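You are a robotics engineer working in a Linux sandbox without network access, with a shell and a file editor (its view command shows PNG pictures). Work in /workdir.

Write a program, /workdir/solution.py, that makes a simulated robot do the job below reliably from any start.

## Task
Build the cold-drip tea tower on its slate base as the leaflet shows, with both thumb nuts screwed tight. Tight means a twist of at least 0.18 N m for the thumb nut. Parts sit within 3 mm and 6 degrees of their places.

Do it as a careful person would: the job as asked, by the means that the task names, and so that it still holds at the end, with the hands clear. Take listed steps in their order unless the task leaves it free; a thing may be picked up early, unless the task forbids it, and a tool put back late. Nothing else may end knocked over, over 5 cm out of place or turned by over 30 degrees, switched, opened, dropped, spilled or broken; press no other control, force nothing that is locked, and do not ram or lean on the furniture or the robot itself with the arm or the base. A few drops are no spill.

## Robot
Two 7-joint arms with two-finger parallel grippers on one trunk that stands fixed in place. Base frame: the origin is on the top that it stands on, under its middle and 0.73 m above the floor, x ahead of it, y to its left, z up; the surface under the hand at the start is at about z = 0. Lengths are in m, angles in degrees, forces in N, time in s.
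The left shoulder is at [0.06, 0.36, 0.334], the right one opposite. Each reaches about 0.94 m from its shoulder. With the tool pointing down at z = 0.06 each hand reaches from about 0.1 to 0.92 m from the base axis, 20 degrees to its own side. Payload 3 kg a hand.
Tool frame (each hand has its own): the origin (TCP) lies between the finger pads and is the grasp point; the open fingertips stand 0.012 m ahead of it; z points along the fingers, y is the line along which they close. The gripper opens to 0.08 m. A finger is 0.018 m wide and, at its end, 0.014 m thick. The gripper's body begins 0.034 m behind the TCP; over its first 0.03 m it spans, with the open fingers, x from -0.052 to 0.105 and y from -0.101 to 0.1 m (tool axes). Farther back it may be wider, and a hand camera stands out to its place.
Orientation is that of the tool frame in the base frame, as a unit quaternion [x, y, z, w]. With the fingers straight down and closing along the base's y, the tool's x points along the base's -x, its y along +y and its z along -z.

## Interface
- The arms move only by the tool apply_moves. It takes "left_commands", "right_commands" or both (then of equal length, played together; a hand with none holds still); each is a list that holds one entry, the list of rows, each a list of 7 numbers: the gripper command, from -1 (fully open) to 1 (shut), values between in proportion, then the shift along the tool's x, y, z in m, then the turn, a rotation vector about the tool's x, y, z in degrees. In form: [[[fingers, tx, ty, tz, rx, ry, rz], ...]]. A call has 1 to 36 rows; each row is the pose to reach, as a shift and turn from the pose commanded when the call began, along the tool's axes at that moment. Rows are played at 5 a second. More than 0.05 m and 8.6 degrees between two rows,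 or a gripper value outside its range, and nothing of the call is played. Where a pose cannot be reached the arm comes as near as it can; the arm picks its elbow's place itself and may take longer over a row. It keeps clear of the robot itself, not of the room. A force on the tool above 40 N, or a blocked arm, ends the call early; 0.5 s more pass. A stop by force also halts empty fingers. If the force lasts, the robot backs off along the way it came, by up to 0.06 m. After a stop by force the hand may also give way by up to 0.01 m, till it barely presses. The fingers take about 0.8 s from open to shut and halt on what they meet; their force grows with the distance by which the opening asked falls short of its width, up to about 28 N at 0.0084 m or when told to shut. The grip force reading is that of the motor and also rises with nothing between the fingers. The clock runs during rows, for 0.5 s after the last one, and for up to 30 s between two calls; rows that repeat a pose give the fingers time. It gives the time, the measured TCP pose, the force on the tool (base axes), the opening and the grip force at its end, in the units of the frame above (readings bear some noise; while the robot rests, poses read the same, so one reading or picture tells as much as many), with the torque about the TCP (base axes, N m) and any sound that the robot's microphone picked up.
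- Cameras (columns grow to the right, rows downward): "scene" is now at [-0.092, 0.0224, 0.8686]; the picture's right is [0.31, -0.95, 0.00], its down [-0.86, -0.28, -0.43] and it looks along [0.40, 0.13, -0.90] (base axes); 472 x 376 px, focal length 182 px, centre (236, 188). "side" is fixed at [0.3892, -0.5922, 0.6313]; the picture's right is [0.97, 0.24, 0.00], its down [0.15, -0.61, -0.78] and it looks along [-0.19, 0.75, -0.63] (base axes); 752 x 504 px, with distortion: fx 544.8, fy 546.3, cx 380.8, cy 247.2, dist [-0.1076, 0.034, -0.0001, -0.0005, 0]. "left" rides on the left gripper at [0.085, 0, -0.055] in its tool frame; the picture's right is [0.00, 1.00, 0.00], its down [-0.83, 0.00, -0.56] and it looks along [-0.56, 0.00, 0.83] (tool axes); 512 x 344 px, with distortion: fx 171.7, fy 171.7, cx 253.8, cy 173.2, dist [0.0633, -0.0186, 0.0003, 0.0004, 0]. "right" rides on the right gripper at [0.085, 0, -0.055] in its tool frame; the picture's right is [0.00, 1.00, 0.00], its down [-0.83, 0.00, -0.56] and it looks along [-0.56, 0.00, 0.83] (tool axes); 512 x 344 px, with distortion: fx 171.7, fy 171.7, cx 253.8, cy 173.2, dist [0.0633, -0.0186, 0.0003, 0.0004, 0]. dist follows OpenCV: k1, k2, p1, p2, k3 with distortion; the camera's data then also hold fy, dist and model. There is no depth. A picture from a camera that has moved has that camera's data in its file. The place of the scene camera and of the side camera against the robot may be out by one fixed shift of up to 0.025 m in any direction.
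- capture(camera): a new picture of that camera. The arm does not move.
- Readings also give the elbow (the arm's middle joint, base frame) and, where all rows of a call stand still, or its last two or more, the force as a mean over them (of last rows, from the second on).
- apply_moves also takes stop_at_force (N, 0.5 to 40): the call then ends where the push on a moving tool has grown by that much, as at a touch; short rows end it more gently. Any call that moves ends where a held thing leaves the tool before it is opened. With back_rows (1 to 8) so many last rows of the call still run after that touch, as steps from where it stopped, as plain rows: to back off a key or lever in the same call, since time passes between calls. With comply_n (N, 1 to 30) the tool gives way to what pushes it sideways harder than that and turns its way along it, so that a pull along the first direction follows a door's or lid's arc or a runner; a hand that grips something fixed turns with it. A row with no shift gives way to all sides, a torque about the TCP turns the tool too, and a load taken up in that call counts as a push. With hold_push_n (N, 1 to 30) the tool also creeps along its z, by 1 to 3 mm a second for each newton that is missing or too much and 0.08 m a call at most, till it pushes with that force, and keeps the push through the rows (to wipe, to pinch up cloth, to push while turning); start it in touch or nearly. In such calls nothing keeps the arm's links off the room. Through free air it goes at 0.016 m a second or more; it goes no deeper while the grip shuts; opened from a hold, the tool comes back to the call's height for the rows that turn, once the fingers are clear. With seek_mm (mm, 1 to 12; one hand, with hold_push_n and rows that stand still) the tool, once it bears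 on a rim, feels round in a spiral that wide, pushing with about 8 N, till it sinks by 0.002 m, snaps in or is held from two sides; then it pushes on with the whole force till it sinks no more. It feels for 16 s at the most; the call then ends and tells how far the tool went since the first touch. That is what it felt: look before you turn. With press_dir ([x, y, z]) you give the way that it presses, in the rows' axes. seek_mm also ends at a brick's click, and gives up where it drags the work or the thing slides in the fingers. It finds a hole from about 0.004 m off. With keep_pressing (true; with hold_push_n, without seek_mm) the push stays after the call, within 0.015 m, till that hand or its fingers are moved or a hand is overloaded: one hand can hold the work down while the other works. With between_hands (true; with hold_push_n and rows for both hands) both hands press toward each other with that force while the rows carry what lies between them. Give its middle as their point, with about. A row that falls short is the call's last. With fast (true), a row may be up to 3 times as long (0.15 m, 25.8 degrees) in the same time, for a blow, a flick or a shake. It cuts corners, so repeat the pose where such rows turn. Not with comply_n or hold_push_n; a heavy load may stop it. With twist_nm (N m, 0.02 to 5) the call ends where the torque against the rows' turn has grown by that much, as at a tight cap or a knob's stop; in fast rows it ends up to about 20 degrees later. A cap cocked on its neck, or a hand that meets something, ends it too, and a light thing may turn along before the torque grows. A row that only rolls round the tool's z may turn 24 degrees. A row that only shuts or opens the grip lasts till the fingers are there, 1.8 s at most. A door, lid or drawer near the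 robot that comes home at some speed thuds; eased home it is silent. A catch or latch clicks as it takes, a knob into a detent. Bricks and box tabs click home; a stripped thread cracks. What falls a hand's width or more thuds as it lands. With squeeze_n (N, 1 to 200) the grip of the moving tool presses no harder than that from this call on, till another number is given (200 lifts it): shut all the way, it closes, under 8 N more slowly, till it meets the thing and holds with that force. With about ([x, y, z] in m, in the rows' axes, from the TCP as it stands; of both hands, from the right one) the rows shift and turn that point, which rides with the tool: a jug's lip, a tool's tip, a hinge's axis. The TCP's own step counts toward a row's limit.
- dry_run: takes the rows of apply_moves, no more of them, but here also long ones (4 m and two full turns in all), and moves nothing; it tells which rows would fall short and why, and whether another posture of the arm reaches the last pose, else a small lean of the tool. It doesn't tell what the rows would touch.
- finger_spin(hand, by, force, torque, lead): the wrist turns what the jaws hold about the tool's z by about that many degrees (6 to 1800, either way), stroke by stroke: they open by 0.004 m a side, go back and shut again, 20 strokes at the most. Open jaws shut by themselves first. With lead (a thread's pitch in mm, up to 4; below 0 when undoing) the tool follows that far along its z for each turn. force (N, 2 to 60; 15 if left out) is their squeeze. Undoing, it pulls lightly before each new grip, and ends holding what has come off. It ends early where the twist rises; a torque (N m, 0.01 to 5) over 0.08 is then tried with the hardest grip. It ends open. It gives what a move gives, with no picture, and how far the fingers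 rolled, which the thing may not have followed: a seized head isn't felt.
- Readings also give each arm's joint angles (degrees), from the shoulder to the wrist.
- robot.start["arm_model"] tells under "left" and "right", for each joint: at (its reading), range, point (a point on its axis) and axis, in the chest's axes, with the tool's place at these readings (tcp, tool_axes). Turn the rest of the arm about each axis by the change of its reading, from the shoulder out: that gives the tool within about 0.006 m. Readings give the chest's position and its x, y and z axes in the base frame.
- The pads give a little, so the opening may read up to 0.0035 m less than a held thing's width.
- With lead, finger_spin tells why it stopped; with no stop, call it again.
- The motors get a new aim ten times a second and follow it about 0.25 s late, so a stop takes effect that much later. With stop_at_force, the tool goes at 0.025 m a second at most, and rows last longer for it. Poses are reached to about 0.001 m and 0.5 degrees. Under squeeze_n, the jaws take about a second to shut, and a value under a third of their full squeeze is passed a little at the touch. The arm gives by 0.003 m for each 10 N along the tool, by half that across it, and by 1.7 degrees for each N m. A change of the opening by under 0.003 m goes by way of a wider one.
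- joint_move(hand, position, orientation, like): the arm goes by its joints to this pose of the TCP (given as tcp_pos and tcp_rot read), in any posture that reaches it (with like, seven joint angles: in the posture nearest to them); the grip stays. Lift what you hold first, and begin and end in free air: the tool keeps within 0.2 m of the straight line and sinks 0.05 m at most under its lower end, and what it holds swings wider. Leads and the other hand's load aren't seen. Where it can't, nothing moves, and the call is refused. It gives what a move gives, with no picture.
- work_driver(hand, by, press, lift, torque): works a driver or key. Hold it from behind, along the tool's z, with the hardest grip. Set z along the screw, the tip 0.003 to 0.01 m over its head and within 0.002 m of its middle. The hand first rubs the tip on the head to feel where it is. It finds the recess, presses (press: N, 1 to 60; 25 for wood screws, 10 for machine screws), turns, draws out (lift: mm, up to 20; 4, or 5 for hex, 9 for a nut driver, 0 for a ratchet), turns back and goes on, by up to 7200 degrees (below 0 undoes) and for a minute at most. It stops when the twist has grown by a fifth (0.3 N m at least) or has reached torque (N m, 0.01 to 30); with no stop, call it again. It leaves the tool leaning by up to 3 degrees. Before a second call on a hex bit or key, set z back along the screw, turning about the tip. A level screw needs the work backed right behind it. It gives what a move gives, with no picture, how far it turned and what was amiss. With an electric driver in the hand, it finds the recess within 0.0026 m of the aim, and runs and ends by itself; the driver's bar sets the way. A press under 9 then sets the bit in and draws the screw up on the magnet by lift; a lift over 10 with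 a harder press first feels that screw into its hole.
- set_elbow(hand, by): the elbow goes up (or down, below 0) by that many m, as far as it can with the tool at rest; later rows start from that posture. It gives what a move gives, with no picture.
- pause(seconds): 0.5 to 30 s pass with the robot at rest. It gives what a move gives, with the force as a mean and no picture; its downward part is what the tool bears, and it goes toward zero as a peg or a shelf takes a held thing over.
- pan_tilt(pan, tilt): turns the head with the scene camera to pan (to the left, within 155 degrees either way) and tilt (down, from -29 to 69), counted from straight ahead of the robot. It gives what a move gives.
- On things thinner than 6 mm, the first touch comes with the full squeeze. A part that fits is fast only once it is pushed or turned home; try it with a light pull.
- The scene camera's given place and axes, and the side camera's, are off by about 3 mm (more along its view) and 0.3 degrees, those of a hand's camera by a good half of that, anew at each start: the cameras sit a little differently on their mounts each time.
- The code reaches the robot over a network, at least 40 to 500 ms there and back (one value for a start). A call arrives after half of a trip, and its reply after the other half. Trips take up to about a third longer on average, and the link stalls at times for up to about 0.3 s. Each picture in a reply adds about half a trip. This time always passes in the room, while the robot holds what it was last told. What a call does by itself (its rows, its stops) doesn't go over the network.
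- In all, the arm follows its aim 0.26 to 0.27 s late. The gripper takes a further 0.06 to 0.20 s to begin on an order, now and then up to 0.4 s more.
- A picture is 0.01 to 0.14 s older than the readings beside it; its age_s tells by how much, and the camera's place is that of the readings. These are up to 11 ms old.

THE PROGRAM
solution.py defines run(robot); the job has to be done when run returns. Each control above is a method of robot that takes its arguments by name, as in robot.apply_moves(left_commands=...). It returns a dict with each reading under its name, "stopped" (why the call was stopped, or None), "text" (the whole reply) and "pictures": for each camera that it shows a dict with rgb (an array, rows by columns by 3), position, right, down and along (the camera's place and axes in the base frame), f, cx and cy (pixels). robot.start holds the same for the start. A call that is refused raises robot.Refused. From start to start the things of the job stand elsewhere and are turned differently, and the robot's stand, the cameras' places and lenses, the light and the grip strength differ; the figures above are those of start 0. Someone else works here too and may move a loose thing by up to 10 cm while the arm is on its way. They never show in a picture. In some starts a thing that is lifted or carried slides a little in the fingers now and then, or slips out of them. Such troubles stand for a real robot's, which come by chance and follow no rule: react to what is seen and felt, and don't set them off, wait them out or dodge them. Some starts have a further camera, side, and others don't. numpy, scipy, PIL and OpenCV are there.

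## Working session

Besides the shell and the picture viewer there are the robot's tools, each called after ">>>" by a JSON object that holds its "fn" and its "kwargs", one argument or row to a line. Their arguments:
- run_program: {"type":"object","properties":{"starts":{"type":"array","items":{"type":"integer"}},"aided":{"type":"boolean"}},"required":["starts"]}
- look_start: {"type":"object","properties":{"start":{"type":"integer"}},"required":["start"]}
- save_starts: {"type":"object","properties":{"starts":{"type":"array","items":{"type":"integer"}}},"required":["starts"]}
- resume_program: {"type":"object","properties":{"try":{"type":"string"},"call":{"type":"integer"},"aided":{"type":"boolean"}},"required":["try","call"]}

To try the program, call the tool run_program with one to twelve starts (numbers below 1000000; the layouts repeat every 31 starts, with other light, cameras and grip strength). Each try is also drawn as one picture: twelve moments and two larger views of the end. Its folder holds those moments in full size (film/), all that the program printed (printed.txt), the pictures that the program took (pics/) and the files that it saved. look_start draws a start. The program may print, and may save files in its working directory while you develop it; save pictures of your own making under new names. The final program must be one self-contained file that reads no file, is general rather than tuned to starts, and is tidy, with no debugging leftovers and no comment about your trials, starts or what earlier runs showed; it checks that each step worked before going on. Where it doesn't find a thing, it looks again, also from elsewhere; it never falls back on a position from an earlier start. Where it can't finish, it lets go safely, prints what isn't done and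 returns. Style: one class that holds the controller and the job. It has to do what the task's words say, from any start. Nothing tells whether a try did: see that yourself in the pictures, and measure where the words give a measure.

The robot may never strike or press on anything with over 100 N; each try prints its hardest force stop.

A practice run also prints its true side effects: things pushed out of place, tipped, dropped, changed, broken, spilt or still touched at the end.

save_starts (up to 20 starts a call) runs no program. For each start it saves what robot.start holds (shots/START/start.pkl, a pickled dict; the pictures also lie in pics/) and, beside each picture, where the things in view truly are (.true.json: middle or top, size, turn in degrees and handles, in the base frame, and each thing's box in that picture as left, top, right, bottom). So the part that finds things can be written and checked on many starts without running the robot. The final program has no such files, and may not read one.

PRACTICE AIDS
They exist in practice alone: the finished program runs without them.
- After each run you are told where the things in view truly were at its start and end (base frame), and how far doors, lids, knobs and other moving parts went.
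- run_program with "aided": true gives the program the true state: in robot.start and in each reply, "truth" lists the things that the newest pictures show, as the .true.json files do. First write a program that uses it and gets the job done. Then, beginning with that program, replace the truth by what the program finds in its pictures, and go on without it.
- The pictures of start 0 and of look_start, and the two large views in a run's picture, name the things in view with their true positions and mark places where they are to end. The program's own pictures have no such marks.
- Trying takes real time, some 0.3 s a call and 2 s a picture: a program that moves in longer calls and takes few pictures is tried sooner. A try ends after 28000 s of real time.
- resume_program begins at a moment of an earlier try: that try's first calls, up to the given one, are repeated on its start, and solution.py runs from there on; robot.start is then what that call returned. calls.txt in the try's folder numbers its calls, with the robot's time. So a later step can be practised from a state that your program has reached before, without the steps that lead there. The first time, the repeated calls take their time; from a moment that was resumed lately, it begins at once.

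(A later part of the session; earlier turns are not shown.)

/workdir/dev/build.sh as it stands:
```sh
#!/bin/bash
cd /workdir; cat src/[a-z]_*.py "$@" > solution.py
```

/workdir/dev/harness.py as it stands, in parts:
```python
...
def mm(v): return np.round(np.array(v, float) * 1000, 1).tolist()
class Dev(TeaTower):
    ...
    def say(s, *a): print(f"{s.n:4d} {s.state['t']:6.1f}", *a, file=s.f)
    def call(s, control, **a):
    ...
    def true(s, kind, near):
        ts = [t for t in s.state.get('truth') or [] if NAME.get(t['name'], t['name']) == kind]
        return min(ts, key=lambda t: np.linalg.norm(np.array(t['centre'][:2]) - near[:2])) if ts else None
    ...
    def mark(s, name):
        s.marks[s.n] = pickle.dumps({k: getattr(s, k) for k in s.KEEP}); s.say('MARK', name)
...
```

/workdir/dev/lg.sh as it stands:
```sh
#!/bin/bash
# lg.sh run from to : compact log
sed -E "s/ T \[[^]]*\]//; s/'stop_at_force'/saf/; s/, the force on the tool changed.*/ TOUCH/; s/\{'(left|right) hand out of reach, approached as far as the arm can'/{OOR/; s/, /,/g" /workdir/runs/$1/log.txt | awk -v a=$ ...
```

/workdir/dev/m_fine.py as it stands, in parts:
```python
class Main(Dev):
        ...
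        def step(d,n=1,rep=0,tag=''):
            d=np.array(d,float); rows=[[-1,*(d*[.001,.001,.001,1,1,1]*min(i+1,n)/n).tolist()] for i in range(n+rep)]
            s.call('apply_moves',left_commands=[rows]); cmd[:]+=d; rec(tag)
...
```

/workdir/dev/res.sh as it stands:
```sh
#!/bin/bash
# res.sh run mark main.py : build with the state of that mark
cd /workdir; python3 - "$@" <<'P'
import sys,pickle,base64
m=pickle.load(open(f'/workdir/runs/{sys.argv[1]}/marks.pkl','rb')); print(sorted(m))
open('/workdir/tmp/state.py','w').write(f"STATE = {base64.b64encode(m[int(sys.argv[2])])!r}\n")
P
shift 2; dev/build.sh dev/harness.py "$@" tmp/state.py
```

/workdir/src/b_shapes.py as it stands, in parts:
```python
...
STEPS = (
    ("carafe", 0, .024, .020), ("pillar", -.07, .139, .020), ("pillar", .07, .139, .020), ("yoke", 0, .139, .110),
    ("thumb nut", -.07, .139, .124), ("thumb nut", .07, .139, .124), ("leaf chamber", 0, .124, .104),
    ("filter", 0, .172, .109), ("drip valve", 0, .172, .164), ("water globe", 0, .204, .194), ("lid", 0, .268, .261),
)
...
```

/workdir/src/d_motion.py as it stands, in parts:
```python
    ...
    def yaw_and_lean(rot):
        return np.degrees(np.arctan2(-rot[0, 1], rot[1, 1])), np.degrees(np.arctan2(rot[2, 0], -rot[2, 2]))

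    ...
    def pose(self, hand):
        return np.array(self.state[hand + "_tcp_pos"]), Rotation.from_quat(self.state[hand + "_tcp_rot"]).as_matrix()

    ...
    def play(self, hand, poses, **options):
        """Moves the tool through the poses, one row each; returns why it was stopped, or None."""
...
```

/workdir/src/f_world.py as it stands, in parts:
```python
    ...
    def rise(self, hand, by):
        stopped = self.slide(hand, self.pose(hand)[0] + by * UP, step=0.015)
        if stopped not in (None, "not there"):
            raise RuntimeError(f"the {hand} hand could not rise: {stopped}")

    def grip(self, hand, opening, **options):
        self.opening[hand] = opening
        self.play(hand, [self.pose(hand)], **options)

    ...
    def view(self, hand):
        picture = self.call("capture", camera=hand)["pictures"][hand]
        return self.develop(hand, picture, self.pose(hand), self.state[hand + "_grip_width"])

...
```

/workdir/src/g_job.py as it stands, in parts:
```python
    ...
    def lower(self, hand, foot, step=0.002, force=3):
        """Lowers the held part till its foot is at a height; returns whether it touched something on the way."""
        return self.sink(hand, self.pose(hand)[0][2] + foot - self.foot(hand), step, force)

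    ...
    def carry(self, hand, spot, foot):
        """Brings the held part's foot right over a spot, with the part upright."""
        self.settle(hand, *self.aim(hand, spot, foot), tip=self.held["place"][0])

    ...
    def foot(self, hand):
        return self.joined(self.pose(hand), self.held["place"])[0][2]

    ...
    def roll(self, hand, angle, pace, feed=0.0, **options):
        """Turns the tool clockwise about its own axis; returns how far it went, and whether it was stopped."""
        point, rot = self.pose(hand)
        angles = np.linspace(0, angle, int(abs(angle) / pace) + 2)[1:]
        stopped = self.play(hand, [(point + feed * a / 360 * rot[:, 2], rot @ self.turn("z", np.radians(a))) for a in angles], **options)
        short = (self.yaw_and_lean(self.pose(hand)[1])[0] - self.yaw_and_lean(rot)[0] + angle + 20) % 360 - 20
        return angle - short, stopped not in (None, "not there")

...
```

```bash
cd /workdir; W=260 dev/lg.sh 015_start28 | grep -E "NUT|PULL|---|hold_push|saf: 3|^ *[0-9]+ +[0-9.]+ [a-z]" | sed -E 's/q \[[^]]*\]//' | cut -c1-260
```

```text
   1  457.9 seat [ 0.3232  0.105  91.    ] {'name': 'slate base','centre': [0.322,0.175,0.07],'size': [0.2,0.12,0.139],'yaw': -89.0,'tilt': 0,'foot_top_z': [0.0,0.139]}
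   1  457.9 --- offset 0.003 angle 200
   4  461.9     r 9r {saf: 3} p [325.1,104.8,152.3] [125.5,0.1] F [-0.3,0.4,0.4] w 0.0263 44.4  stopped in row 7 (right hand): the force on the tool changed by as much as was asked; the comma 
   5  461.9 NUT ([1.8,-0.0],[0.137,0.159],0,-31.0) base [0.0,0.0] -89.0
   6  465.6     r 14r {'hold_push_n': 3,'twist_nm': 0.2} p [325.1,104.2,145.9] [-75.0,-0.1] F [-1.6,-1.2,-0.4] w 0.0258 44.2   
   6  465.6 t: 465.6 left_tcp_pos: [-0.0498,0.7795,0.3597] left_tcp_rot: [0.79,-0.613,-0.003,-0.003] left_force: [0.2,0.1,0.0] left_ft_torque: [-0.01,0.03,0.02] left_grip_width: 0.0276 left_gripper_force
   7  465.6 NUT ([1.8,-1.0],[0.131,0.152],0,127.0) base [1.0,-1.0] -88.0
   8  467.2 PULL stopped in row 3 (right hand): the force on the tool changed by as much as was asked; the  0.0
   9  467.2 NUT ([1.8,-1.0],[0.131,0.152],0,127.0) base [1.0,-1.0] -88.0
  11  469.9 PULL stopped in row 3 (right hand): the force on the tool changed by as much as was asked; the  0.0
  13  472.2 PULL stopped in row 2 (right hand): the force on the tool changed by as much as was asked; the  0.0
  15  475.3 PULL None 6.1
  17  476.1 NUT ([2.8,-0.0],[0.148,0.169],0,-144.0) base [1.0,-1.0] -88.0
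  18  478.2 --- offset 0.002 angle 200
  22  482.7     r 9r {saf: 3} p [325.9,104.7,152.1] [125.4,-0.3] F [-0.8,-0.3,0.7] w 0.0258 44.0  stopped in row 7 (right hand): the force on the tool changed by as much as was asked; the comma 
  23  482.7 NUT ([2.8,-0.0],[0.137,0.158],0,-33.0) base [1.0,-1.0] -88.0
  24  486.4     r 14r {'hold_push_n': 3,'twist_nm': 0.2} p [325.6,103.5,145.8] [-75.0,0.2] F [-3.4,-6.2,1.1] w 0.026 43.6   
  24  486.4 t: 486.4 left_tcp_pos: [-0.0499,0.7797,0.3597] left_tcp_rot: [0.79,-0.613,-0.003,-0.003] left_force: [-0.4,-0.5,-1.1] left_ft_torque: [0.0,0.02,0.01] left_grip_width: 0.0276 left_gripper_forc
  25  486.4 NUT ([1.8,-1.0],[0.131,0.152],0,121.0) base [1.0,-1.0] -88.0
  26  487.8 PULL stopped in row 3 (right hand): the force on the tool changed by as much as was asked; the  0.0
  27  487.8 NUT ([1.8,-1.0],[0.131,0.152],0,121.0) base [1.0,-1.0] -88.0
  29  490.4 PULL stopped in row 2 (right hand): the force on the tool changed by as much as was asked; the  0.0
  31  492.7 PULL stopped in row 2 (right hand): the force on the tool changed by as much as was asked; the  0.0
  33  495.1 PULL stopped in row 2 (right hand): the force on the tool changed by as much as was asked; the  0.0
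  35  497.5 PULL stopped in row 3 (right hand): the force on the tool changed by as much as was asked; the  0.0
  37  499.8 PULL stopped in row 2 (right hand): the force on the tool changed by as much as was asked; the  0.0
  39  502.5 PULL stopped in row 4 (right hand): the force on the tool changed by as much as was asked; the  1.8
  41  505.6 PULL None 5.9
  43  506.4 NUT ([3.8,-2.0],[0.148,0.169],1,-29.0) base [1.0,-1.0] -88.0
  44  507.6 --- offset 0.0012 angle 200
  46  511.1     r 9r {saf: 3} p [324.7,104.5,146.3] [125.3,-0.2] F [-0.1,-0.1,1.2] w 0.026 44.8  stopped in row 9 (right hand): the force on the tool changed by as much as was asked; the comma 
  47  511.1 NUT ([1.8,-1.0],[0.131,0.152],0,-39.0) base [1.0,-1.0] -88.0
  48  514.8     r 14r {'hold_push_n': 3,'twist_nm': 0.2} p [325.5,103.2,145.7] [-75.0,0.1] F [-1.4,-7.1,2.6] w 0.026 44.1   
  48  514.8 t: 514.8 left_tcp_pos: [-0.0498,0.7796,0.3597] left_tcp_rot: [0.79,-0.613,-0.003,-0.003] left_force: [0.4,-0.8,-0.3] left_ft_torque: [0.01,0.01,-0.01] left_grip_width: 0.0276 left_gripper_for
  49  514.8 NUT ([1.8,-1.0],[0.131,0.152],0,120.0) base [1.0,-1.0] -88.0
  50  515.9 PULL stopped in row 1 (right hand): the force on the tool changed by as much as was asked; the  0.0
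  51  515.9 NUT ([1.8,-1.0],[0.131,0.152],0,121.0) base [1.0,-1.0] -88.0
  53  518.5 PULL stopped in row 2 (right hand): the force on the tool changed by as much as was asked; the  0.0
  55  520.8 PULL stopped in row 2 (right hand): the force on the tool changed by as much as was asked; the  0.0
  57  523.1 PULL stopped in row 2 (right hand): the force on the tool changed by as much as was asked; the  0.0
  59  525.4 PULL stopped in row 2 (right hand): the force on the tool changed by as much as was asked; the  0.0
  61  527.8 PULL stopped in row 3 (right hand): the force on the tool changed by as much as was asked; the  0.0
  63  530.1 PULL stopped in row 2 (right hand): the force on the tool changed by as much as was asked; the  0.0
  65  533.2 PULL None 6.5
  67  534.0 NUT ([2.8,-1.0],[0.148,0.169],0,-30.0) base [1.0,-1.0] -88.0
  68  535.1 --- offset 0 angle 0
  70  538.1     r 9r {saf: 3} p [324.1,105.2,152.2] [125.4,-0.2] F [-0.1,-0.6,-0.1] w 0.026 44.3  stopped in row 7 (right hand): the force on the tool changed by as much as was asked; the comma 
  71  538.1 NUT ([0.8,-1.0],[0.138,0.159],0,-39.0) base [1.0,-1.0] -88.0
  72  540.1 PULL None 6.1
  74  541.0 NUT ([0.8,-1.0],[0.148,0.169],0,-39.0) base [1.0,-1.0] -88.0
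  75  542.1 --- offset 0 angle 30
  76  544.2     r 9r {saf: 3} p [324.0,105.1,152.3] [125.0,-0.2] F [0.4,-0.3,-0.5] w 0.026 43.8  stopped in row 7 (right hand): the force on the tool changed by as much as was asked; the comma 
  77  544.2 NUT ([1.8,-1.0],[0.137,0.158],0,-40.0) base [1.0,-1.0] -88.0
  78  545.6     r 3r {'hold_push_n': 3,'twist_nm': 0.2} p [324.7,105.0,150.7] [94.6,-0.0] F [4.1,-0.4,1.3] w 0.026 44.2   
  78  545.6 t: 545.6 left_tcp_pos: [-0.05,0.7797,0.3597] left_tcp_rot: [0.79,-0.613,-0.003,-0.003] left_force: [-0.2,0.5,0.6] left_ft_torque: [-0.02,0.0,-0.01] left_grip_width: 0.0276 left_gripper_force:
  79  545.6 NUT ([1.8,-1.0],[0.136,0.157],0,-70.0) base [1.0,-1.0] -88.0
  80  547.0 PULL stopped in row 2 (right hand): the force on the tool changed by as much as was asked; the  -0.5
  81  547.0 NUT ([1.8,-1.0],[0.135,0.156],0,-70.0) base [1.0,-1.0] -88.0
  83  549.7 PULL stopped in row 3 (right hand): the force on the tool changed by as much as was asked; the  1.2
  85  552.8 PULL None 6.1
  87  553.6 NUT ([0.8,-0.0],[0.148,0.169],0,-10.0) base [1.0,-1.0] -88.0
  88  557.6 --- offset 0 angle 60
  90  560.3     r 9r {saf: 3} p [323.1,105.4,154.0] [-43.8,0.1] F [0.2,-0.1,0.1] w 0.026 44.4  stopped in row 6 (right hand): the force on the tool changed by as much as was asked; the comma 
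  91  560.3 NUT ([-1.2,1.0],[0.139,0.16],0,151.0) base [1.0,-1.0] -88.0
  92  562.4     r 5r {'hold_push_n': 3,'twist_nm': 0.2} p [323.2,105.6,154.0] [-104.2,0.1] F [1.1,-0.5,2.7] w 0.026 44.5   
  92  562.4 t: 562.4 left_tcp_pos: [-0.0499,0.7797,0.3597] left_tcp_rot: [0.79,-0.613,-0.003,-0.003] left_force: [-0.4,-0.2,0.4] left_ft_torque: [0.05,-0.02,-0.01] left_grip_width: 0.0276 left_gripper_fo
  93  562.4 NUT ([-0.2,1.0],[0.139,0.16],0,91.0) base [1.0,-1.0] -88.0
  94  563.4 PULL stopped in row 1 (right hand): the force on the tool changed by as much as was asked; the  0.0
  95  563.4 NUT ([-0.2,1.0],[0.139,0.16],0,91.0) base [1.0,-1.0] -88.0
  97  566.8 PULL None 5.9
  99  567.6 NUT ([-0.2,1.0],[0.148,0.169],1,121.0) base [1.0,-1.0] -88.0
 100  569.5 --- offset 0 angle 120
 102  572.2     r 9r {saf: 3} p [323.3,105.0,154.1] [-43.9,0.4] F [0.2,-0.1,0.6] w 0.026 44.1  stopped in row 6 (right hand): the force on the tool changed by as much as was asked; the comma 
 103  572.2 NUT ([-0.2,1.0],[0.139,0.16],1,151.0) base [1.0,-1.0] -88.0
 104  574.9     r 9r {'hold_push_n': 3,'twist_nm': 0.2} p [324.0,105.1,153.0] [-163.6,-0.0] F [0.9,-2.0,-0.4] w 0.026 44.1   
 104  574.9 t: 574.9 left_tcp_pos: [-0.0501,0.7798,0.3597] left_tcp_rot: [0.79,-0.613,-0.003,-0.003] left_force: [0.0,0.5,0.6] left_ft_torque: [0.0,0.0,-0.01] left_grip_width: 0.0276 left_gripper_force: 
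 105  574.9 NUT ([1.8,-0.0],[0.138,0.159],0,32.0) base [1.0,-1.0] -88.0
 106  577.0 PULL None 5.1
 108  577.8 NUT ([0.8,-0.0],[0.149,0.17],0,32.0) base [1.0,-1.0] -88.0
 109  580.8 --- offset 0 angle 200
 113  585.2     r 9r {saf: 3} p [323.2,105.7,154.0] [-43.7,0.0] F [0.0,0.4,-0.2] w 0.026 43.6  stopped in row 6 (right hand): the force on the tool changed by as much as was asked; the comma 
 114  585.2 NUT ([-1.2,1.0],[0.139,0.16],0,152.0) base [1.0,-1.0] -88.0
 115  588.9     r 14r {'hold_push_n': 3,'twist_nm': 0.2} p [323.7,105.2,152.6] [116.4,-0.1] F [1.5,-0.2,0.3] w 0.026 44.2   
 115  588.9 t: 588.9 left_tcp_pos: [-0.05,0.7798,0.3597] left_tcp_rot: [0.79,-0.613,-0.003,-0.003] left_force: [-0.2,-1.1,0.4] left_ft_torque: [-0.02,0.02,-0.03] left_grip_width: 0.0276 left_gripper_forc
 116  588.9 NUT ([0.8,-1.0],[0.138,0.159],0,-48.0) base [1.0,-1.0] -88.0
 117  590.9 PULL None 4.9
 119  591.8 NUT ([0.8,-0.0],[0.148,0.17],0,-48.0) base [1.0,-1.0] -88.0
```

```bash
cd /workdir; cat > dev/m_nut.py <<'E'
class Main(Dev):
    def main(s):
        h = s.held['hand']; step = STEPS[len(s.built)]
        v = s.view(h); b = s.true('base', s.base); s.base = np.array([*b['centre'][:2], s.base[2] + (b['yaw'] - s.base[2] + 90) % 180 - 90])
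        seat = s.seat(step[1]) + (.001, -.0005, 0); s.say('seat', seat, b)
        def nut():
            s.view(h); t = s.true('thumb nut', seat); b = s.true('base', s.base)
            s.say('NUT', t and (mm(np.array(t['centre'][:2]) - seat[:2]), t['foot_top_z'], t['tilt'], t['yaw']), 'base', mm(np.array(b['centre'][:2]) - s.base[:2]), b['yaw'])
        def txt(): s.say('TXT', [l for l in s.state['text'].split('\n') if not l.startswith(('left', 'right', 'chest', 'head', 't:'))])
        for off in ((.002, 0), (0, .003), (-.0035, 0), (0, -.002)):
            s.say('--- offset', off)
            s.carry(h, seat + (*off, 0), .147)
            s.lower(h, .13, force=3); nut()
            s.play(h, [s.pose(h)] * 3, hold_push_n=4, seek_mm=5); txt(); nut()
            if off[1] < 0: break
            s.rise(h, .148 - s.foot(h))
        s.mark('on')
        for by in (360, 720, 720, 720, 720):
            r = s.call('finger_spin', hand=h, by=by, lead=1.0, force=10, torque=.25); txt(); nut()
            if 'twist' in str(r['stopped']): break
E
dev/res.sh 014_start28 229 dev/m_nut.py
```

```text
[41, 92, 115, 137, 203, 229]
```

>>> {"fn": "resume_program", "kwargs": {
  "try": "014_start28",
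  "call": 227,
  "aided": true
}}

```text
start 28: the program ran to its end; ended at 695 s after 34 calls; force stops 0; side effects: none; picture: runs/016_start28/film.png
truly, at the start (base frame, m): slate base middle [0.322, 0.175, 0.07], turned -89.0 degrees; pillar middle [0.192, 0.205, 0.045], turned 147.0 degrees; pillar middle [0.372, 0.348, 0.045], turned -179.0 degrees; yoke middle [0.474, 0.428, 0.007], turned -84.0 degrees; leaf chamber middle [0.36, 0.529, 0.034], turned -55.0 degrees; filter middle [0.129, 0.112, 0.039], turned -97.0 degrees; drip valve middle [0.462, 0.096, 0.02], turned 169.0 degrees; water globe middle [0.22, -0.004, 0.037], turned 59.0 degrees; globe lid middle [0.415, -0.045, 0.014], turned -76.0 degrees; thumb nut middle [0.437, 0.206, 0.011], turned 3.0 degrees; thumb nut middle [0.332, -0.052, 0.011], turned 14.0 degrees; leaflet middle [0.645, 0.165, 0.133], turned -89.0 degrees
truly, at the end (base frame, m): slate base middle [0.322, 0.166, 0.07], turned -90.0 degrees; carafe middle [0.321, 0.167, 0.06], turned 174.0 degrees; pillar middle [0.322, 0.096, 0.065], turned 102.0 degrees; pillar middle [0.321, 0.236, 0.065], turned 168.0 degrees; yoke middle [0.322, 0.166, 0.117], turned 90.0 degrees; leaf chamber middle [0.36, 0.529, 0.034], turned -55.0 degrees; filter middle [0.129, 0.112, 0.039], turned -97.0 degrees; drip valve middle [0.462, 0.096, 0.02], turned 169.0 degrees; water globe middle [0.22, -0.004, 0.037], turned 59.0 degrees; globe lid middle [0.415, -0.045, 0.014], turned -76.0 degrees; thumb nut middle [0.322, 0.096, 0.134], turned 169.0 degrees; thumb nut middle [0.332, -0.052, 0.011], turned 14.0 degrees; leaflet middle [0.645, 0.165, 0.133], turned -89.0 degrees
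built 4 cpu 1
```

```bash
cd /workdir; W=460 dev/lg.sh 016_start28 | grep -E "NUT|PULL|---|hold_push|saf: 3|TXT|finger|EXC|Error" | cut -c1-460
```

```text
   1  457.9 --- offset (0.002,0)
   5  462.6     r 9r {saf: 3} p [327.0,103.9,153.7] [125.5,0.1] F [0.1,-0.3,0.0] w 0.0263 44.2 q [61,14,0,130,0,36,-65] stopped in row 6 (right hand): the force on the tool changed by as much as was asked; the comma 
   6  462.6 NUT ([2.8,-0.5],[0.139,0.16],0,-31.0) base [0.0,0.0] -89.0
   7  468.1     r 3r {'hold_push_n': 4,'seek_mm': 5} p [324.4,104.1,146.0] [125.5,0.2] F [-0.8,-0.3,0.7] w 0.0261 43.7 q [60,14,0,130,0,35,-65] stopped in row 3 (right hand): it sank and bears again,or is held from two sides; the commande {'the right tool went since the first touch': [-0.0024,0.0002,-0.0076]}
   7  468.1 TXT ['the right tool went since the first touch: [-0.0024,0.0002,-0.0076]','stopped in row 3 (right hand): it sank and bears again,or is held from two sides; the commanded pose is now the measured one']
   8  468.1 NUT ([-0.2,-0.5],[0.131,0.152],0,-33.0) base [1.0,-1.0] -89.0
   9  469.4 --- offset (0,0.003)
  11  472.3     r 9r {saf: 3} p [324.0,107.1,153.6] [125.5,0.2] F [0.6,0.1,-0.3] w 0.0259 43.9 q [60,14,0,130,0,37,-65] stopped in row 6 (right hand): the force on the tool changed by as much as was asked; the comma 
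  12  472.3 NUT ([0.8,2.5],[0.139,0.16],1,-38.0) base [0.0,-4.0] -89.0
  13  480.8     r 3r {'hold_push_n': 4,'seek_mm': 5} p [323.3,101.7,146.2] [125.5,0.1] F [-0.1,-1.0,-0.3] w 0.0259 43.8 q [60,14,1,131,0,35,-65] stopped in row 3 (right hand): it sank and bears again,or is held from two sides; the commande {'the right tool went since the first touch': [-0.0008,-0.0056,-0.0075]}
  13  480.8 TXT ['the right tool went since the first touch: [-0.0008,-0.0056,-0.0075]','stopped in row 3 (right hand): it sank and bears again,or is held from two sides; the commanded pose is now the measured one']
  14  480.8 NUT ([-0.2,-3.5],[0.131,0.152],0,-38.0) base [0.0,-4.0] -89.0
  15  482.1 --- offset (-0.0035,0)
  17  484.8     r 9r {saf: 3} p [321.1,103.9,153.7] [125.5,0.1] F [-0.3,-0.5,0.7] w 0.0259 43.8 q [59,13,1,131,-1,36,-64] stopped in row 6 (right hand): the force on the tool changed by as much as was asked; the comma 
  18  484.8 NUT ([-2.2,-1.5],[0.139,0.16],1,-39.0) base [0.0,-8.0] -89.0
  19  496.4     r 3r {'hold_push_n': 4,'seek_mm': 5} p [321.0,98.7,147.4] [125.4,-0.2] F [0.6,-0.2,0.4] w 0.0259 44.1 q [58,13,2,132,-1,34,-65] stopped in row 3 (right hand): it sank and bears again,or is held from two sides; the commande {'the right tool went since the first touch': [-0.0001,-0.0053,-0.0065]}
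  19  496.4 TXT ['the right tool went since the first touch: [-0.0001,-0.0053,-0.0065]','stopped in row 3 (right hand): it sank and bears again,or is held from two sides; the commanded pose is now the measured one']
  20  496.4 NUT ([-2.2,-7.5],[0.131,0.155],7,-39.0) base [0.0,-8.0] -89.0
  21  497.7 --- offset (0,-0.002)
  23  500.5     r 9r {saf: 3} p [325.0,102.6,153.8] [125.3,-0.2] F [0.3,-0.2,-0.6] w 0.0259 44.5 q [58,13,2,131,-1,36,-65] stopped in row 7 (right hand): the force on the tool changed by as much as was asked; the comma 
  24  500.5 NUT ([1.8,-3.5],[0.137,0.162],7,-39.0) base [0.0,-8.0] -89.0
  25  507.9     r 3r {'hold_push_n': 4,'seek_mm': 5} p [321.4,98.7,147.3] [125.3,-0.4] F [0.0,-0.1,0.1] w 0.0259 43.7 q [57,13,3,132,0,34,-65] stopped in row 3 (right hand): it sank and bears again,or is held from two sides; the commande {'the right tool went since the first touch': [-0.0034,-0.0039,-0.0066]}
  25  507.9 TXT ['the right tool went since the first touch: [-0.0034,-0.0039,-0.0066]','stopped in row 3 (right hand): it sank and bears again,or is held from two sides; the commanded pose is now the measured one']
  26  507.9 NUT ([-2.2,-6.5],[0.131,0.155],7,-39.0) base [0.0,-8.0] -89.0
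  27  537.0     r finger_spin {'by': 360,'lead': 1.0,'force': 10,'torque': 0.25} p [323.3,96.3,145.7] [123.9,-0.7] F [0.5,0.7,-0.1] w 0.041 0.1 q [43,14,17,132,-6,34,-60]  {'fingers rolled': 360.0,'strokes': 4}
  27  537.0 TXT ['fingers rolled: 360.0','strokes: 4']
  28  537.0 NUT ([-1.2,-7.5],[0.131,0.152],0,-41.0) base [0.0,-8.0] -89.0
  29  590.0     r finger_spin {'by': 720,'lead': 1.0,'force': 10,'torque': 0.25} p [322.6,97.1,141.6] [122.8,-0.8] F [-0.7,0.1,-0.5] w 0.041 0.1 q [29,16,30,132,-13,34,-54]  {'fingers rolled': 720.0,'strokes': 6}
  29  590.0 TXT ['fingers rolled: 720.0','strokes: 6']
  30  590.0 NUT ([-1.2,-7.5],[0.128,0.149],0,-42.0) base [0.0,-8.0] -89.0
  31  642.6     r finger_spin {'by': 720,'lead': 1.0,'force': 10,'torque': 0.25} p [323.1,96.5,139.1] [120.9,-1.0] F [-0.3,-0.2,0.8] w 0.041 0.0 q [25,17,34,132,-15,34,-50]  {'fingers rolled': 720.0,'strokes': 6}
  31  642.6 TXT ['fingers rolled: 720.0','strokes: 6']
  32  642.6 NUT ([-1.2,-7.5],[0.126,0.147],0,-44.0) base [0.0,-8.0] -89.0
  33  694.4     r finger_spin {'by': 720,'lead': 1.0,'force': 10,'torque': 0.25} p [322.3,96.6,137.7] [90.3,-0.9] F [-0.5,-0.1,0.1] w 0.0412 0.2 q [30,16,30,132,-14,33,-21] the twist at the wrist rose to the torque asked for {'fingers rolled': 567.0,'strokes': 6}
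  33  694.4 TXT ['fingers rolled: 567.0','strokes: 6','stopped: the twist at the wrist rose to the torque asked for']
  34  694.4 NUT ([-2.2,-8.5],[0.124,0.145],0,169.0) base [0.0,-9.0] -90.0
```

```bash
cd /workdir; cat > dev/m_nut.py <<'E'
class Main(Dev):
    def main(s):
        h = s.held['hand']; step = STEPS[len(s.built)]; seat = s.seat(step[1])
        def nut():
            s.view(h); t = s.true('thumb nut', seat); b = s.true('base', s.base)
            s.say('NUT', t and (mm(np.array(t['centre'][:2]) - seat[:2]), t['foot_top_z'], t['tilt'], t['yaw']), 'base', mm(np.array(b['centre'][:2]) - s.base[:2]), b['yaw'])
        s.opening[h] = .041
        for by in (40, 100, 360):
            s.call('finger_spin', hand=h, by=by, lead=1.25, force=10, torque=.25); nut()
        s.grip(h, 0, squeeze_n=200)
        for i in range(3):
            s.roll(h, 2, 1); s.call('pause', seconds=.5); s.say('T', s.state[h + '_ft_torque']); nut()
        s.roll(h, -90, 10); nut(); s.grip(h, .041); s.roll(h, 90, 20)
        for by in (-40, -100, -150, -200, 40, 100, 150, 200, 200):
            s.call('finger_spin', hand=h, by=by, lead=1.25 * np.sign(by), force=10, torque=.25); nut()
E
dev/res.sh 016_start28 26 dev/m_nut.py; tail -3 runs/016_start28/calls.txt
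```

```text
[26]
259 642.7 s capture
260 694.4 s finger_spin
261 694.5 s capture
```

>>> {"fn": "resume_program", "kwargs": {
  "try": "016_start28",
  "call": 261,
  "aided": true
}}

```text
start 28: the program ran to its end; ended at 595 s after 38 calls; force stops 0; side effects: none; picture: runs/017_start28/film.png
truly, at the start (base frame, m): slate base middle [0.322, 0.175, 0.07], turned -89.0 degrees; pillar middle [0.192, 0.205, 0.045], turned 147.0 degrees; pillar middle [0.372, 0.348, 0.045], turned -179.0 degrees; yoke middle [0.474, 0.428, 0.007], turned -84.0 degrees; leaf chamber middle [0.36, 0.529, 0.034], turned -55.0 degrees; filter middle [0.129, 0.112, 0.039], turned -97.0 degrees; drip valve middle [0.462, 0.096, 0.02], turned 169.0 degrees; water globe middle [0.22, -0.004, 0.037], turned 59.0 degrees; globe lid middle [0.415, -0.045, 0.014], turned -76.0 degrees; thumb nut middle [0.437, 0.206, 0.011], turned 3.0 degrees; thumb nut middle [0.332, -0.052, 0.011], turned 14.0 degrees; leaflet middle [0.645, 0.165, 0.133], turned -89.0 degrees
truly, at the end (base frame, m): slate base middle [0.309, 0.156, 0.07], turned -98.0 degrees; carafe middle [0.309, 0.157, 0.06], turned 167.0 degrees; pillar middle [0.299, 0.086, 0.065], turned 95.0 degrees; pillar middle [0.319, 0.224, 0.065], turned 159.0 degrees; yoke middle [0.309, 0.155, 0.117], turned 82.0 degrees; leaf chamber middle [0.36, 0.529, 0.034], turned -55.0 degrees; filter middle [0.129, 0.112, 0.039], turned -97.0 degrees; drip valve middle [0.462, 0.096, 0.02], turned 169.0 degrees; water globe middle [0.22, -0.004, 0.037], turned 59.0 degrees; globe lid middle [0.415, -0.045, 0.014], turned -76.0 degrees; thumb nut middle [0.315, 0.108, 0.031], turned 155.0 degrees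; thumb nut middle [0.332, -0.052, 0.011], turned 14.0 degrees; leaflet middle [0.645, 0.165, 0.133], turned -89.0 degrees
built 4 cpu 1
```

```bash
cd /workdir; cut -c1-330 runs/017_start28/log.txt | grep -v PIC
```

```text
   1  551.1     r finger_spin {'by': 40, 'lead': 1.25, 'force': 10, 'torque': 0.25} p [328.9, 108.1, 142.6] [38.2, -0.0] F [0.1, 0.4, -0.1] T [0.0, -0.02, -0.05] w 0.0 12.5 q [64, 16, -4, 129, 1, 35, 22] the jaws are shut, and hold nothing {'fingers rolled': 0.0, 'strokes': 0}
   2  551.1 NUT ([1.8, 10.0], [0.02, 0.041], 0, 160.0) base [-7.0, -13.0] -94.0
   3  553.5     r finger_spin {'by': 100, 'lead': 1.25, 'force': 10, 'torque': 0.25} p [328.9, 108.1, 142.6] [38.2, -0.0] F [-0.2, -0.5, -0.6] T [-0.01, 0.01, 0.01] w 0.0 13.5 q [64, 16, -4, 129, 1, 35, 22] the jaws are shut, and hold nothing {'fingers rolled': 0.0, 'strokes': 0}
   4  553.5 NUT ([1.8, 10.0], [0.02, 0.041], 0, 160.0) base [-7.0, -13.0] -94.0
   5  555.9     r finger_spin {'by': 360, 'lead': 1.25, 'force': 10, 'torque': 0.25} p [328.9, 108.1, 142.6] [38.2, -0.0] F [0.7, 0.1, 0.7] T [0.01, 0.0, -0.01] w 0.0 12.9 q [64, 16, -4, 129, 1, 35, 22] the jaws are shut, and hold nothing {'fingers rolled': 0.0, 'strokes': 0}
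   6  555.9 NUT ([1.8, 10.0], [0.02, 0.041], 0, 160.0) base [-7.0, -13.0] -94.0
   7  557.0     r 1r {'squeeze_n': 200} p [328.9, 108.1, 142.6] [38.2, -0.0] F [0.4, 0.1, 0.2] T [0.02, 0.03, 0.0] w 0.0 13.3 q [64, 16, -4, 129, 1, 35, 22]  
   8  558.2     r 3r  p [328.9, 108.1, 142.6] [36.3, -0.0] F [-0.4, 0.0, -0.8] T [0.04, 0.01, -0.02] w 0.0 12.8 q [65, 16, -4, 129, 1, 35, 24]  
   9  559.4 pause {'seconds': 0.5} [-0.09, 0.0, -0.14] [0.17, -0.22, -0.18]
   9  559.4 T [0.03, 0.01, -0.04]
  10  559.4 NUT ([1.8, 10.0], [0.02, 0.041], 0, 160.0) base [-7.0, -13.0] -94.0
  11  560.8     r 3r  p [328.9, 108.1, 142.5] [34.4, 0.1] F [-0.9, 0.1, -0.2] T [0.03, -0.02, 0.03] w 0.0 12.6 q [65, 16, -4, 129, 1, 35, 25]  
  12  562.0 pause {'seconds': 0.5} [-0.01, -0.17, -0.01] [0.16, 0.17, 0.1]
  12  562.0 T [-0.01, -0.02, 0.0]
  13  562.0 NUT ([1.8, 10.0], [0.02, 0.041], 0, 160.0) base [-7.0, -13.0] -94.0
  14  563.5     r 3r  p [329.0, 108.1, 142.5] [32.4, -0.1] F [0.5, -0.3, 0.3] T [-0.01, 0.0, -0.02] w 0.0 12.9 q [65, 16, -5, 129, 1, 35, 27]  
  15  564.6 pause {'seconds': 0.5} [-0.11, 0.06, 0.14] [0.13, -0.27, -0.38]
  15  564.6 T [0.03, 0.02, 0.01]
  16  564.6 NUT ([1.8, 10.0], [0.02, 0.041], 0, 160.0) base [-7.0, -13.0] -94.0
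  17  567.5     r 10r  p [328.8, 108.1, 142.4] [122.6, 0.7] F [0.0, 1.0, 0.1] T [0.0, -0.01, -0.01] w 0.0 13.1 q [50, 16, 10, 129, -6, 35, -58]  
  18  567.5 NUT ([1.8, 10.0], [0.02, 0.041], 0, 160.0) base [-7.0, -13.0] -94.0
  19  569.0     r 1r  p [330.6, 109.1, 143.5] [122.4, 0.6] F [5.1, 3.6, 1.4] T [0.0, -0.01, -0.02] w 0.0407 0.1 q [50, 16, 10, 129, -6, 35, -58]  
  20  570.6     r 5r  p [329.5, 107.1, 142.5] [32.0, -0.1] F [0.1, 0.1, 0.0] T [0.03, 0.01, 0.0] w 0.0415 0.1 q [64, 16, -4, 130, 1, 35, 28]  
  21  575.1     r finger_spin {'by': -40, 'lead': np.float64(-1.25), 'force': 10, 'torque': 0.25} p [329.4, 107.2, 142.3] [32.3, -0.1] F [0.5, 1.0, -0.4] T [-0.04, 0.04, 0.0] w 0.0 2.2 q [64, 16, -4, 129, 1, 35, 28] the jaws are shut, and hold nothing {'fingers rolled': 0.0, 'strokes': 0}
  22  575.1 NUT ([-8.2, 3.0], [0.02, 0.041], 0, 155.0) base [-13.0, -19.0] -98.0
  23  577.5     r finger_spin {'by': -100, 'lead': np.float64(-1.25), 'force': 10, 'torque': 0.25} p [329.4, 107.2, 142.3] [32.3, -0.1] F [0.3, -0.2, 0.0] T [0.0, 0.0, -0.02] w 0.0 2.5 q [64, 16, -4, 129, 1, 35, 28] the jaws are shut, and hold nothing {'fingers rolled': 0.0, 'strokes': 0}
  24  577.5 NUT ([-8.2, 3.0], [0.02, 0.041], 0, 155.0) base [-13.0, -19.0] -98.0
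  25  579.9     r finger_spin {'by': -150, 'lead': np.float64(-1.25), 'force': 10, 'torque': 0.25} p [329.4, 107.2, 142.3] [32.3, -0.1] F [-0.2, -0.5, -0.5] T [-0.04, 0.0, 0.03] w 0.0 2.7 q [64, 16, -4, 129, 1, 35, 28] the jaws are shut, and hold nothing {'fingers rolled': 0.0, 'strokes': 0}
  26  579.9 NUT ([-8.2, 3.0], [0.02, 0.041], 0, 155.0) base [-13.0, -19.0] -98.0
  27  582.3     r finger_spin {'by': -200, 'lead': np.float64(-1.25), 'force': 10, 'torque': 0.25} p [329.4, 107.2, 142.3] [32.3, -0.1] F [-0.2, -0.3, -0.4] T [0.03, -0.01, 0.03] w 0.0 2.2 q [64, 16, -4, 129, 1, 35, 28] the jaws are shut, and hold nothing {'fingers rolled': 0.0, 'strokes': 0}
  28  582.3 NUT ([-8.2, 3.0], [0.02, 0.041], 0, 155.0) base [-13.0, -19.0] -98.0
  29  584.7     r finger_spin {'by': 40, 'lead': np.float64(1.25), 'force': 10, 'torque': 0.25} p [329.4, 107.2, 142.3] [32.3, -0.1] F [0.2, -0.2, 0.9] T [-0.03, 0.0, 0.01] w 0.0 2.4 q [64, 16, -4, 129, 1, 35, 28] the jaws are shut, and hold nothing {'fingers rolled': 0.0, 'strokes': 0}
  30  584.7 NUT ([-8.2, 3.0], [0.02, 0.041], 0, 155.0) base [-13.0, -19.0] -98.0
  31  587.1     r finger_spin {'by': 100, 'lead': np.float64(1.25), 'force': 10, 'torque': 0.25} p [329.4, 107.2, 142.3] [32.3, -0.1] F [-0.6, -0.3, 0.1] T [0.01, -0.01, -0.01] w 0.0 2.5 q [64, 16, -4, 129, 1, 35, 28] the jaws are shut, and hold nothing {'fingers rolled': 0.0, 'strokes': 0}
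  32  587.1 NUT ([-8.2, 3.0], [0.02, 0.041], 0, 155.0) base [-13.0, -19.0] -98.0
  33  589.5     r finger_spin {'by': 150, 'lead': np.float64(1.25), 'force': 10, 'torque': 0.25} p [329.4, 107.2, 142.3] [32.3, -0.1] F [0.9, 0.3, -0.1] T [0.0, 0.02, -0.06] w 0.0 2.9 q [64, 16, -4, 129, 1, 35, 28] the jaws are shut, and hold nothing {'fingers rolled': 0.0, 'strokes': 0}
  34  589.5 NUT ([-8.2, 3.0], [0.02, 0.041], 0, 155.0) base [-13.0, -19.0] -98.0
  35  591.9     r finger_spin {'by': 200, 'lead': np.float64(1.25), 'force': 10, 'torque': 0.25} p [329.4, 107.2, 142.3] [32.3, -0.1] F [-0.4, -0.1, -0.2] T [-0.03, -0.01, 0.0] w 0.0 2.9 q [64, 16, -4, 129, 1, 35, 28] the jaws are shut, and hold nothing {'fingers rolled': 0.0, 'strokes': 0}
  36  591.9 NUT ([-8.2, 3.0], [0.02, 0.041], 0, 155.0) base [-13.0, -19.0] -98.0
  37  594.3     r finger_spin {'by': 200, 'lead': np.float64(1.25), 'force': 10, 'torque': 0.25} p [329.4, 107.2, 142.3] [32.3, -0.1] F [-0.7, 0.1, -0.5] T [-0.01, -0.03, -0.03] w 0.0 2.3 q [64, 16, -4, 129, 1, 35, 28] the jaws are shut, and hold nothing {'fingers rolled': 0.0, 'strokes': 0}
  38  594.3 NUT ([-8.2, 3.0], [0.02, 0.041], 0, 155.0) base [-13.0, -19.0] -98.0
```

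```bash
cd /workdir; cat > dev/m_nut.py <<'E'
class Main(Dev):
    def main(s):
        h = s.held['hand']; step = STEPS[len(s.built)]
        v = s.view(h); b = s.true('base', s.base); s.base = np.array([*b['centre'][:2], s.base[2] + (b['yaw'] - s.base[2] + 90) % 180 - 90])
        seat = s.seat(step[1]) + (.001, -.0005, 0)
        def nut():
            s.view(h); t = s.true('thumb nut', seat); b = s.true('base', s.base)
            s.say('NUT', t and (mm(np.array(t['centre'][:2]) - seat[:2]), t['foot_top_z'], t['tilt'], t['yaw']), 'base', mm(np.array(b['centre'][:2]) - s.base[:2]), b['yaw'])
        s.carry(h, seat, .147)
        s.lower(h, .125, force=3); nut()
        if s.foot(h) > .133: s.play(h, [s.pose(h)] * 3, hold_push_n=4, seek_mm=5); nut()
        for by in (40, 100, 150, 200, 300, 1800, 720, 40, 100, 360):
            s.call('finger_spin', hand=h, by=by, lead=1.25, force=10, torque=.25); nut()
        s.grip(h, 0, squeeze_n=200)
        for i in range(4):
            s.roll(h, 2, 1); s.call('pause', seconds=.5); s.say('T', s.state[h + '_ft_torque']); nut()
        s.grip(h, .041)
E
dev/res.sh 014_start28 229 dev/m_nut.py
```

```text
[41, 92, 115, 137, 203, 229]
```

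>>> {"fn": "resume_program", "kwargs": {
  "try": "014_start28",
  "call": 227,
  "aided": true
}}

```text
start 28: the program ran to its end; ended at 730 s after 39 calls; force stops 0; side effects: none; picture: runs/018_start28/film.png
truly, at the start (base frame, m): slate base middle [0.322, 0.175, 0.07], turned -89.0 degrees; pillar middle [0.192, 0.205, 0.045], turned 147.0 degrees; pillar middle [0.372, 0.348, 0.045], turned -179.0 degrees; yoke middle [0.474, 0.428, 0.007], turned -84.0 degrees; leaf chamber middle [0.36, 0.529, 0.034], turned -55.0 degrees; filter middle [0.129, 0.112, 0.039], turned -97.0 degrees; drip valve middle [0.462, 0.096, 0.02], turned 169.0 degrees; water globe middle [0.22, -0.004, 0.037], turned 59.0 degrees; globe lid middle [0.415, -0.045, 0.014], turned -76.0 degrees; thumb nut middle [0.437, 0.206, 0.011], turned 3.0 degrees; thumb nut middle [0.332, -0.052, 0.011], turned 14.0 degrees; leaflet middle [0.645, 0.165, 0.133], turned -89.0 degrees
truly, at the end (base frame, m): slate base middle [0.322, 0.172, 0.07], turned -90.0 degrees; carafe middle [0.321, 0.173, 0.06], turned 174.0 degrees; pillar middle [0.322, 0.102, 0.065], turned 102.0 degrees; pillar middle [0.321, 0.242, 0.065], turned 168.0 degrees; yoke middle [0.322, 0.172, 0.117], turned 90.0 degrees; leaf chamber middle [0.36, 0.529, 0.034], turned -55.0 degrees; filter middle [0.129, 0.112, 0.039], turned -97.0 degrees; drip valve middle [0.462, 0.096, 0.02], turned 169.0 degrees; water globe middle [0.22, -0.004, 0.037], turned 59.0 degrees; globe lid middle [0.415, -0.045, 0.014], turned -76.0 degrees; thumb nut middle [0.322, 0.102, 0.134], turned -50.0 degrees; thumb nut middle [0.332, -0.052, 0.011], turned 14.0 degrees; leaflet middle [0.645,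 0.165, 0.133], turned -89.0 degrees
built 4 cpu 2
```

```bash
cd /workdir; cut -c1-330 runs/018_start28/log.txt | grep -v PIC
```

```text
   2  459.0     r 1r  p [325.0, 104.7, 162.6] [125.5, 0.1] F [-0.4, -0.1, -0.5] T [0.02, -0.01, 0.04] w 0.0263 44.0 q [61, 12, -1, 130, 0, 37, -65]  
   3  459.9     r 1r  p [323.8, 104.3, 161.1] [125.5, 0.1] F [-0.5, -0.4, -0.5] T [-0.03, 0.02, 0.02] w 0.0263 43.9 q [61, 12, -1, 130, 0, 37, -65]  
   4  462.4     r 11r {'stop_at_force': 3} p [323.9, 104.0, 146.4] [125.5, 0.1] F [-0.1, 1.0, 0.7] T [-0.03, 0.02, 0.01] w 0.0264 44.1 q [61, 14, 0, 131, 0, 35, -65] stopped in row 9 (right hand): the force on the tool changed by as much as was asked; the comma 
   5  462.4 NUT ([-0.2, -0.5], [0.131, 0.152], 0, -33.0) base [0.0, -1.0] -89.0
   6  468.2     r finger_spin {'by': 40, 'lead': 1.25, 'force': 10, 'torque': 0.25} p [323.7, 103.9, 146.2] [85.4, 0.2] F [0.0, 0.2, 0.5] T [0.02, -0.02, -0.06] w 0.0417 0.1 q [58, 14, 2, 131, -1, 35, -24]  {'fingers rolled': 40.0, 'strokes': 1}
   7  468.2 NUT ([-0.2, -0.5], [0.131, 0.152], 0, -73.0) base [0.0, -1.0] -89.0
   8  476.7     r finger_spin {'by': 100, 'lead': 1.25, 'force': 10, 'torque': 0.25} p [324.1, 103.7, 145.4] [-14.8, -0.0] F [0.6, 0.1, -0.1] T [0.03, 0.01, -0.04] w 0.0416 0.1 q [61, 14, -1, 131, 0, 35, 75]  {'fingers rolled': 100.0, 'strokes': 2}
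   9  476.7 NUT ([-0.2, -0.5], [0.131, 0.152], 0, -173.0) base [0.0, -1.0] -89.0
  10  493.3     r finger_spin {'by': 150, 'lead': 1.25, 'force': 10, 'torque': 0.25} p [323.5, 104.5, 146.0] [-44.6, -0.2] F [0.0, -0.5, 0.0] T [-0.02, -0.02, 0.02] w 0.0416 0.0 q [62, 14, -1, 130, 0, 35, 105]  {'fingers rolled': 150.0, 'strokes': 2}
  11  493.3 NUT ([-0.2, -0.5], [0.13, 0.151], 0, 37.0) base [0.0, -1.0] -89.0
  12  521.0     r finger_spin {'by': 200, 'lead': 1.25, 'force': 10, 'torque': 0.25} p [323.9, 103.8, 145.1] [115.3, -0.4] F [0.3, -0.2, 0.0] T [-0.04, 0.02, -0.01] w 0.0416 0.0 q [34, 16, 26, 131, -11, 35, -47]  {'fingers rolled': 200.0, 'strokes': 3}
  13  521.0 NUT ([-0.2, -0.5], [0.13, 0.151], 0, -164.0) base [0.0, -1.0] -89.0
  14  541.4     r finger_spin {'by': 300, 'lead': 1.25, 'force': 10, 'torque': 0.25} p [323.9, 104.1, 143.7] [-5.2, 0.1] F [0.3, 1.6, 0.6] T [0.0, 0.04, 0.0] w 0.0412 0.0 q [49, 15, 11, 131, -5, 35, 69]  {'fingers rolled': 300.0, 'strokes': 3}
  15  541.4 NUT ([-0.2, -0.5], [0.129, 0.15], 0, -108.0) base [0.0, -1.0] -89.0
  16  604.5     r finger_spin {'by': 1800, 'lead': 1.25, 'force': 10, 'torque': 0.25} p [324.2, 103.9, 140.9] [-36.6, -0.7] F [0.1, 0.0, 0.3] T [-0.01, -0.01, 0.0] w 0.0411 0.1 q [50, 15, 10, 131, -6, 34, 101]  {'fingers rolled': 930.0, 'strokes': 6}
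  17  604.5 NUT ([-0.2, -0.5], [0.125, 0.146], 0, 39.0) base [0.0, -1.0] -89.0
  18  654.1     r finger_spin {'by': 720, 'lead': 1.25, 'force': 10, 'torque': 0.25} p [323.9, 104.0, 139.1] [26.7, -0.6] F [-0.5, -1.9, -0.4] T [0.01, -0.01, -0.01] w 0.0411 0.0 q [40, 16, 20, 131, -10, 34, 41] the twist at the wrist rose to the torque asked for {'fingers rolled': 473.0, 'strokes': 5}
  19  654.1 NUT ([-0.2, -0.5], [0.124, 0.145], 0, -48.0) base [0.0, -1.0] -89.0
  20  660.8     r finger_spin {'by': 40, 'lead': 1.25, 'force': 10, 'torque': 0.25} p [323.6, 104.1, 139.1] [-13.3, -0.5] F [0.6, -0.2, 0.5] T [-0.01, -0.03, -0.02] w 0.0407 0.1 q [46, 15, 14, 131, -7, 34, 79]  {'fingers rolled': 40.0, 'strokes': 1}
  21  660.8 NUT ([-1.2, -0.5], [0.124, 0.145], 0, -48.0) base [0.0, -1.0] -89.0
  22  683.7     r finger_spin {'by': 100, 'lead': 1.25, 'force': 10, 'torque': 0.25} p [323.1, 103.6, 139.5] [6.9, -0.6] F [-0.3, -0.6, -1.0] T [-0.01, 0.02, 0.03] w 0.0417 0.1 q [43, 16, 17, 131, -9, 34, 60]  {'fingers rolled': 100.0, 'strokes': 2}
  23  683.7 NUT ([-1.2, -1.5], [0.124, 0.145], 0, -49.0) base [0.0, -2.0] -89.0
  24  717.3     r finger_spin {'by': 360, 'lead': 1.25, 'force': 10, 'torque': 0.25} p [322.1, 102.3, 140.3] [6.5, -0.9] F [0.2, -0.2, 0.9] T [-0.03, 0.0, 0.01] w 0.0418 0.0 q [43, 15, 17, 131, -10, 34, 61]  {'fingers rolled': 360.0, 'strokes': 3}
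  25  717.3 NUT ([-2.2, -2.5], [0.124, 0.145], 0, -50.0) base [0.0, -3.0] -90.0
  26  718.6     r 1r {'squeeze_n': 200} p [322.1, 102.3, 140.3] [6.5, -0.9] F [-1.0, -2.9, 2.9] T [-0.09, 0.01, -0.08] w 0.0267 44.1 q [43, 15, 17, 131, -10, 34, 61]  
  27  719.9     r 3r  p [322.1, 102.3, 140.3] [5.2, -0.9] F [-0.1, -1.5, 1.9] T [-0.04, 0.05, 0.13] w 0.0267 44.1 q [43, 15, 17, 131, -9, 34, 62]  
  28  721.0 pause {'seconds': 0.5} [-0.11, 0.13, -0.12] [0.13, -0.23, 0.7]
  28  721.0 T [0.24, 0.0, 0.0]
  29  721.0 NUT ([-2.2, -2.5], [0.124, 0.145], 0, -50.0) base [0.0, -3.0] -90.0
  30  722.5     r 3r  p [322.1, 102.3, 140.3] [3.2, -0.9] F [0.4, -0.1, -0.2] T [-0.03, 0.02, 0.11] w 0.0266 44.3 q [44, 15, 17, 131, -9, 34, 64]  
  31  723.6 pause {'seconds': 0.5} [0.14, -0.26, 0.4] [0.32, -0.18, 0.51]
  31  723.6 T [0.27, 0.04, -0.04]
  32  723.6 NUT ([-2.2, -2.5], [0.124, 0.145], 0, -50.0) base [0.0, -3.0] -90.0
  33  725.1     r 3r  p [322.0, 102.3, 140.2] [0.8, -1.0] F [2.6, 3.0, 0.8] T [-0.05, -0.06, 0.01] w 0.0262 44.1 q [44, 15, 16, 132, -9, 34, 66]  
  34  726.2 pause {'seconds': 0.5} [-0.05, -0.35, -0.23] [2.26, 2.15, 0.27]
  34  726.2 T [0.18, 0.01, -0.07]
  35  726.2 NUT ([-2.2, -2.5], [0.124, 0.145], 0, -50.0) base [0.0, -3.0] -90.0
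  36  727.7     r 3r  p [321.8, 102.3, 140.2] [-1.4, -0.8] F [0.0, 0.9, -0.5] T [0.02, 0.03, 0.0] w 0.026 43.9 q [44, 15, 16, 131, -9, 34, 68]  
  37  728.9 pause {'seconds': 0.5} [-0.09, 0.21, -0.05] [-0.36, 0.0, 0.73]
  37  728.9 T [-0.11, -0.06, -0.06]
  38  728.9 NUT ([-2.2, -2.5], [0.124, 0.145], 0, -50.0) base [0.0, -3.0] -90.0
  39  730.1     r 1r  p [321.8, 102.3, 140.2] [-1.6, -0.8] F [0.4, 0.6, 0.2] T [0.0, 0.03, 0.01] w 0.0409 0.0 q [44, 15, 16, 131, -9, 34, 68]  
```

```bash
cd /workdir; cat > dev/m_nut.py <<'E'
class Main(Dev):
    def main(s):
        h = s.held['hand']; step = STEPS[len(s.built)]
        v = s.view(h); b = s.true('base', s.base); s.base = np.array([*b['centre'][:2], s.base[2] + (b['yaw'] - s.base[2] + 90) % 180 - 90])
        seat = s.seat(step[1]) + (.001, -.0005, 0)
        def nut():
            s.view(h); t = s.true('thumb nut', seat); b = s.true('base', s.base)
            s.say('NUT', t and (mm(np.array(t['centre'][:2]) - seat[:2]), t['foot_top_z'], t['tilt'], t['yaw']), 'base', mm(np.array(b['centre'][:2]) - s.base[:2]), b['yaw'])
        s.carry(h, seat, .147)
        s.lower(h, .125, force=3); nut()
        if s.foot(h) > .133: s.play(h, [s.pose(h)] * 3, hold_push_n=4, seek_mm=5); nut()
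        for i in range(16):
            r = s.call('finger_spin', hand=h, by=170, lead=1.25, force=10, torque=.05); nut()
            s.opening[h] = s.state[h + '_grip_width']
            s.roll(h, -((125 - s.yaw_and_lean(s.pose(h)[1])[0] + 20) % 360 - 20), 23)
            if r['stopped']: break
        for sq, tw in ((200, .1), (200, .15), (200, .2), (200, .25), (200, .3), (25, .3), (200, .35), (200, .4), (25, .4), (200, .5), (200, .6)):
            s.grip(h, 0, squeeze_n=sq)
            s.roll(h, 30, 2, twist_nm=tw); nut()
            s.grip(h, .038)
            s.roll(h, -((125 - s.yaw_and_lean(s.pose(h)[1])[0] + 20) % 360 - 20), 23)
E
dev/res.sh 014_start28 229 dev/m_nut.py
```

```text
[41, 92, 115, 137, 203, 229]
```

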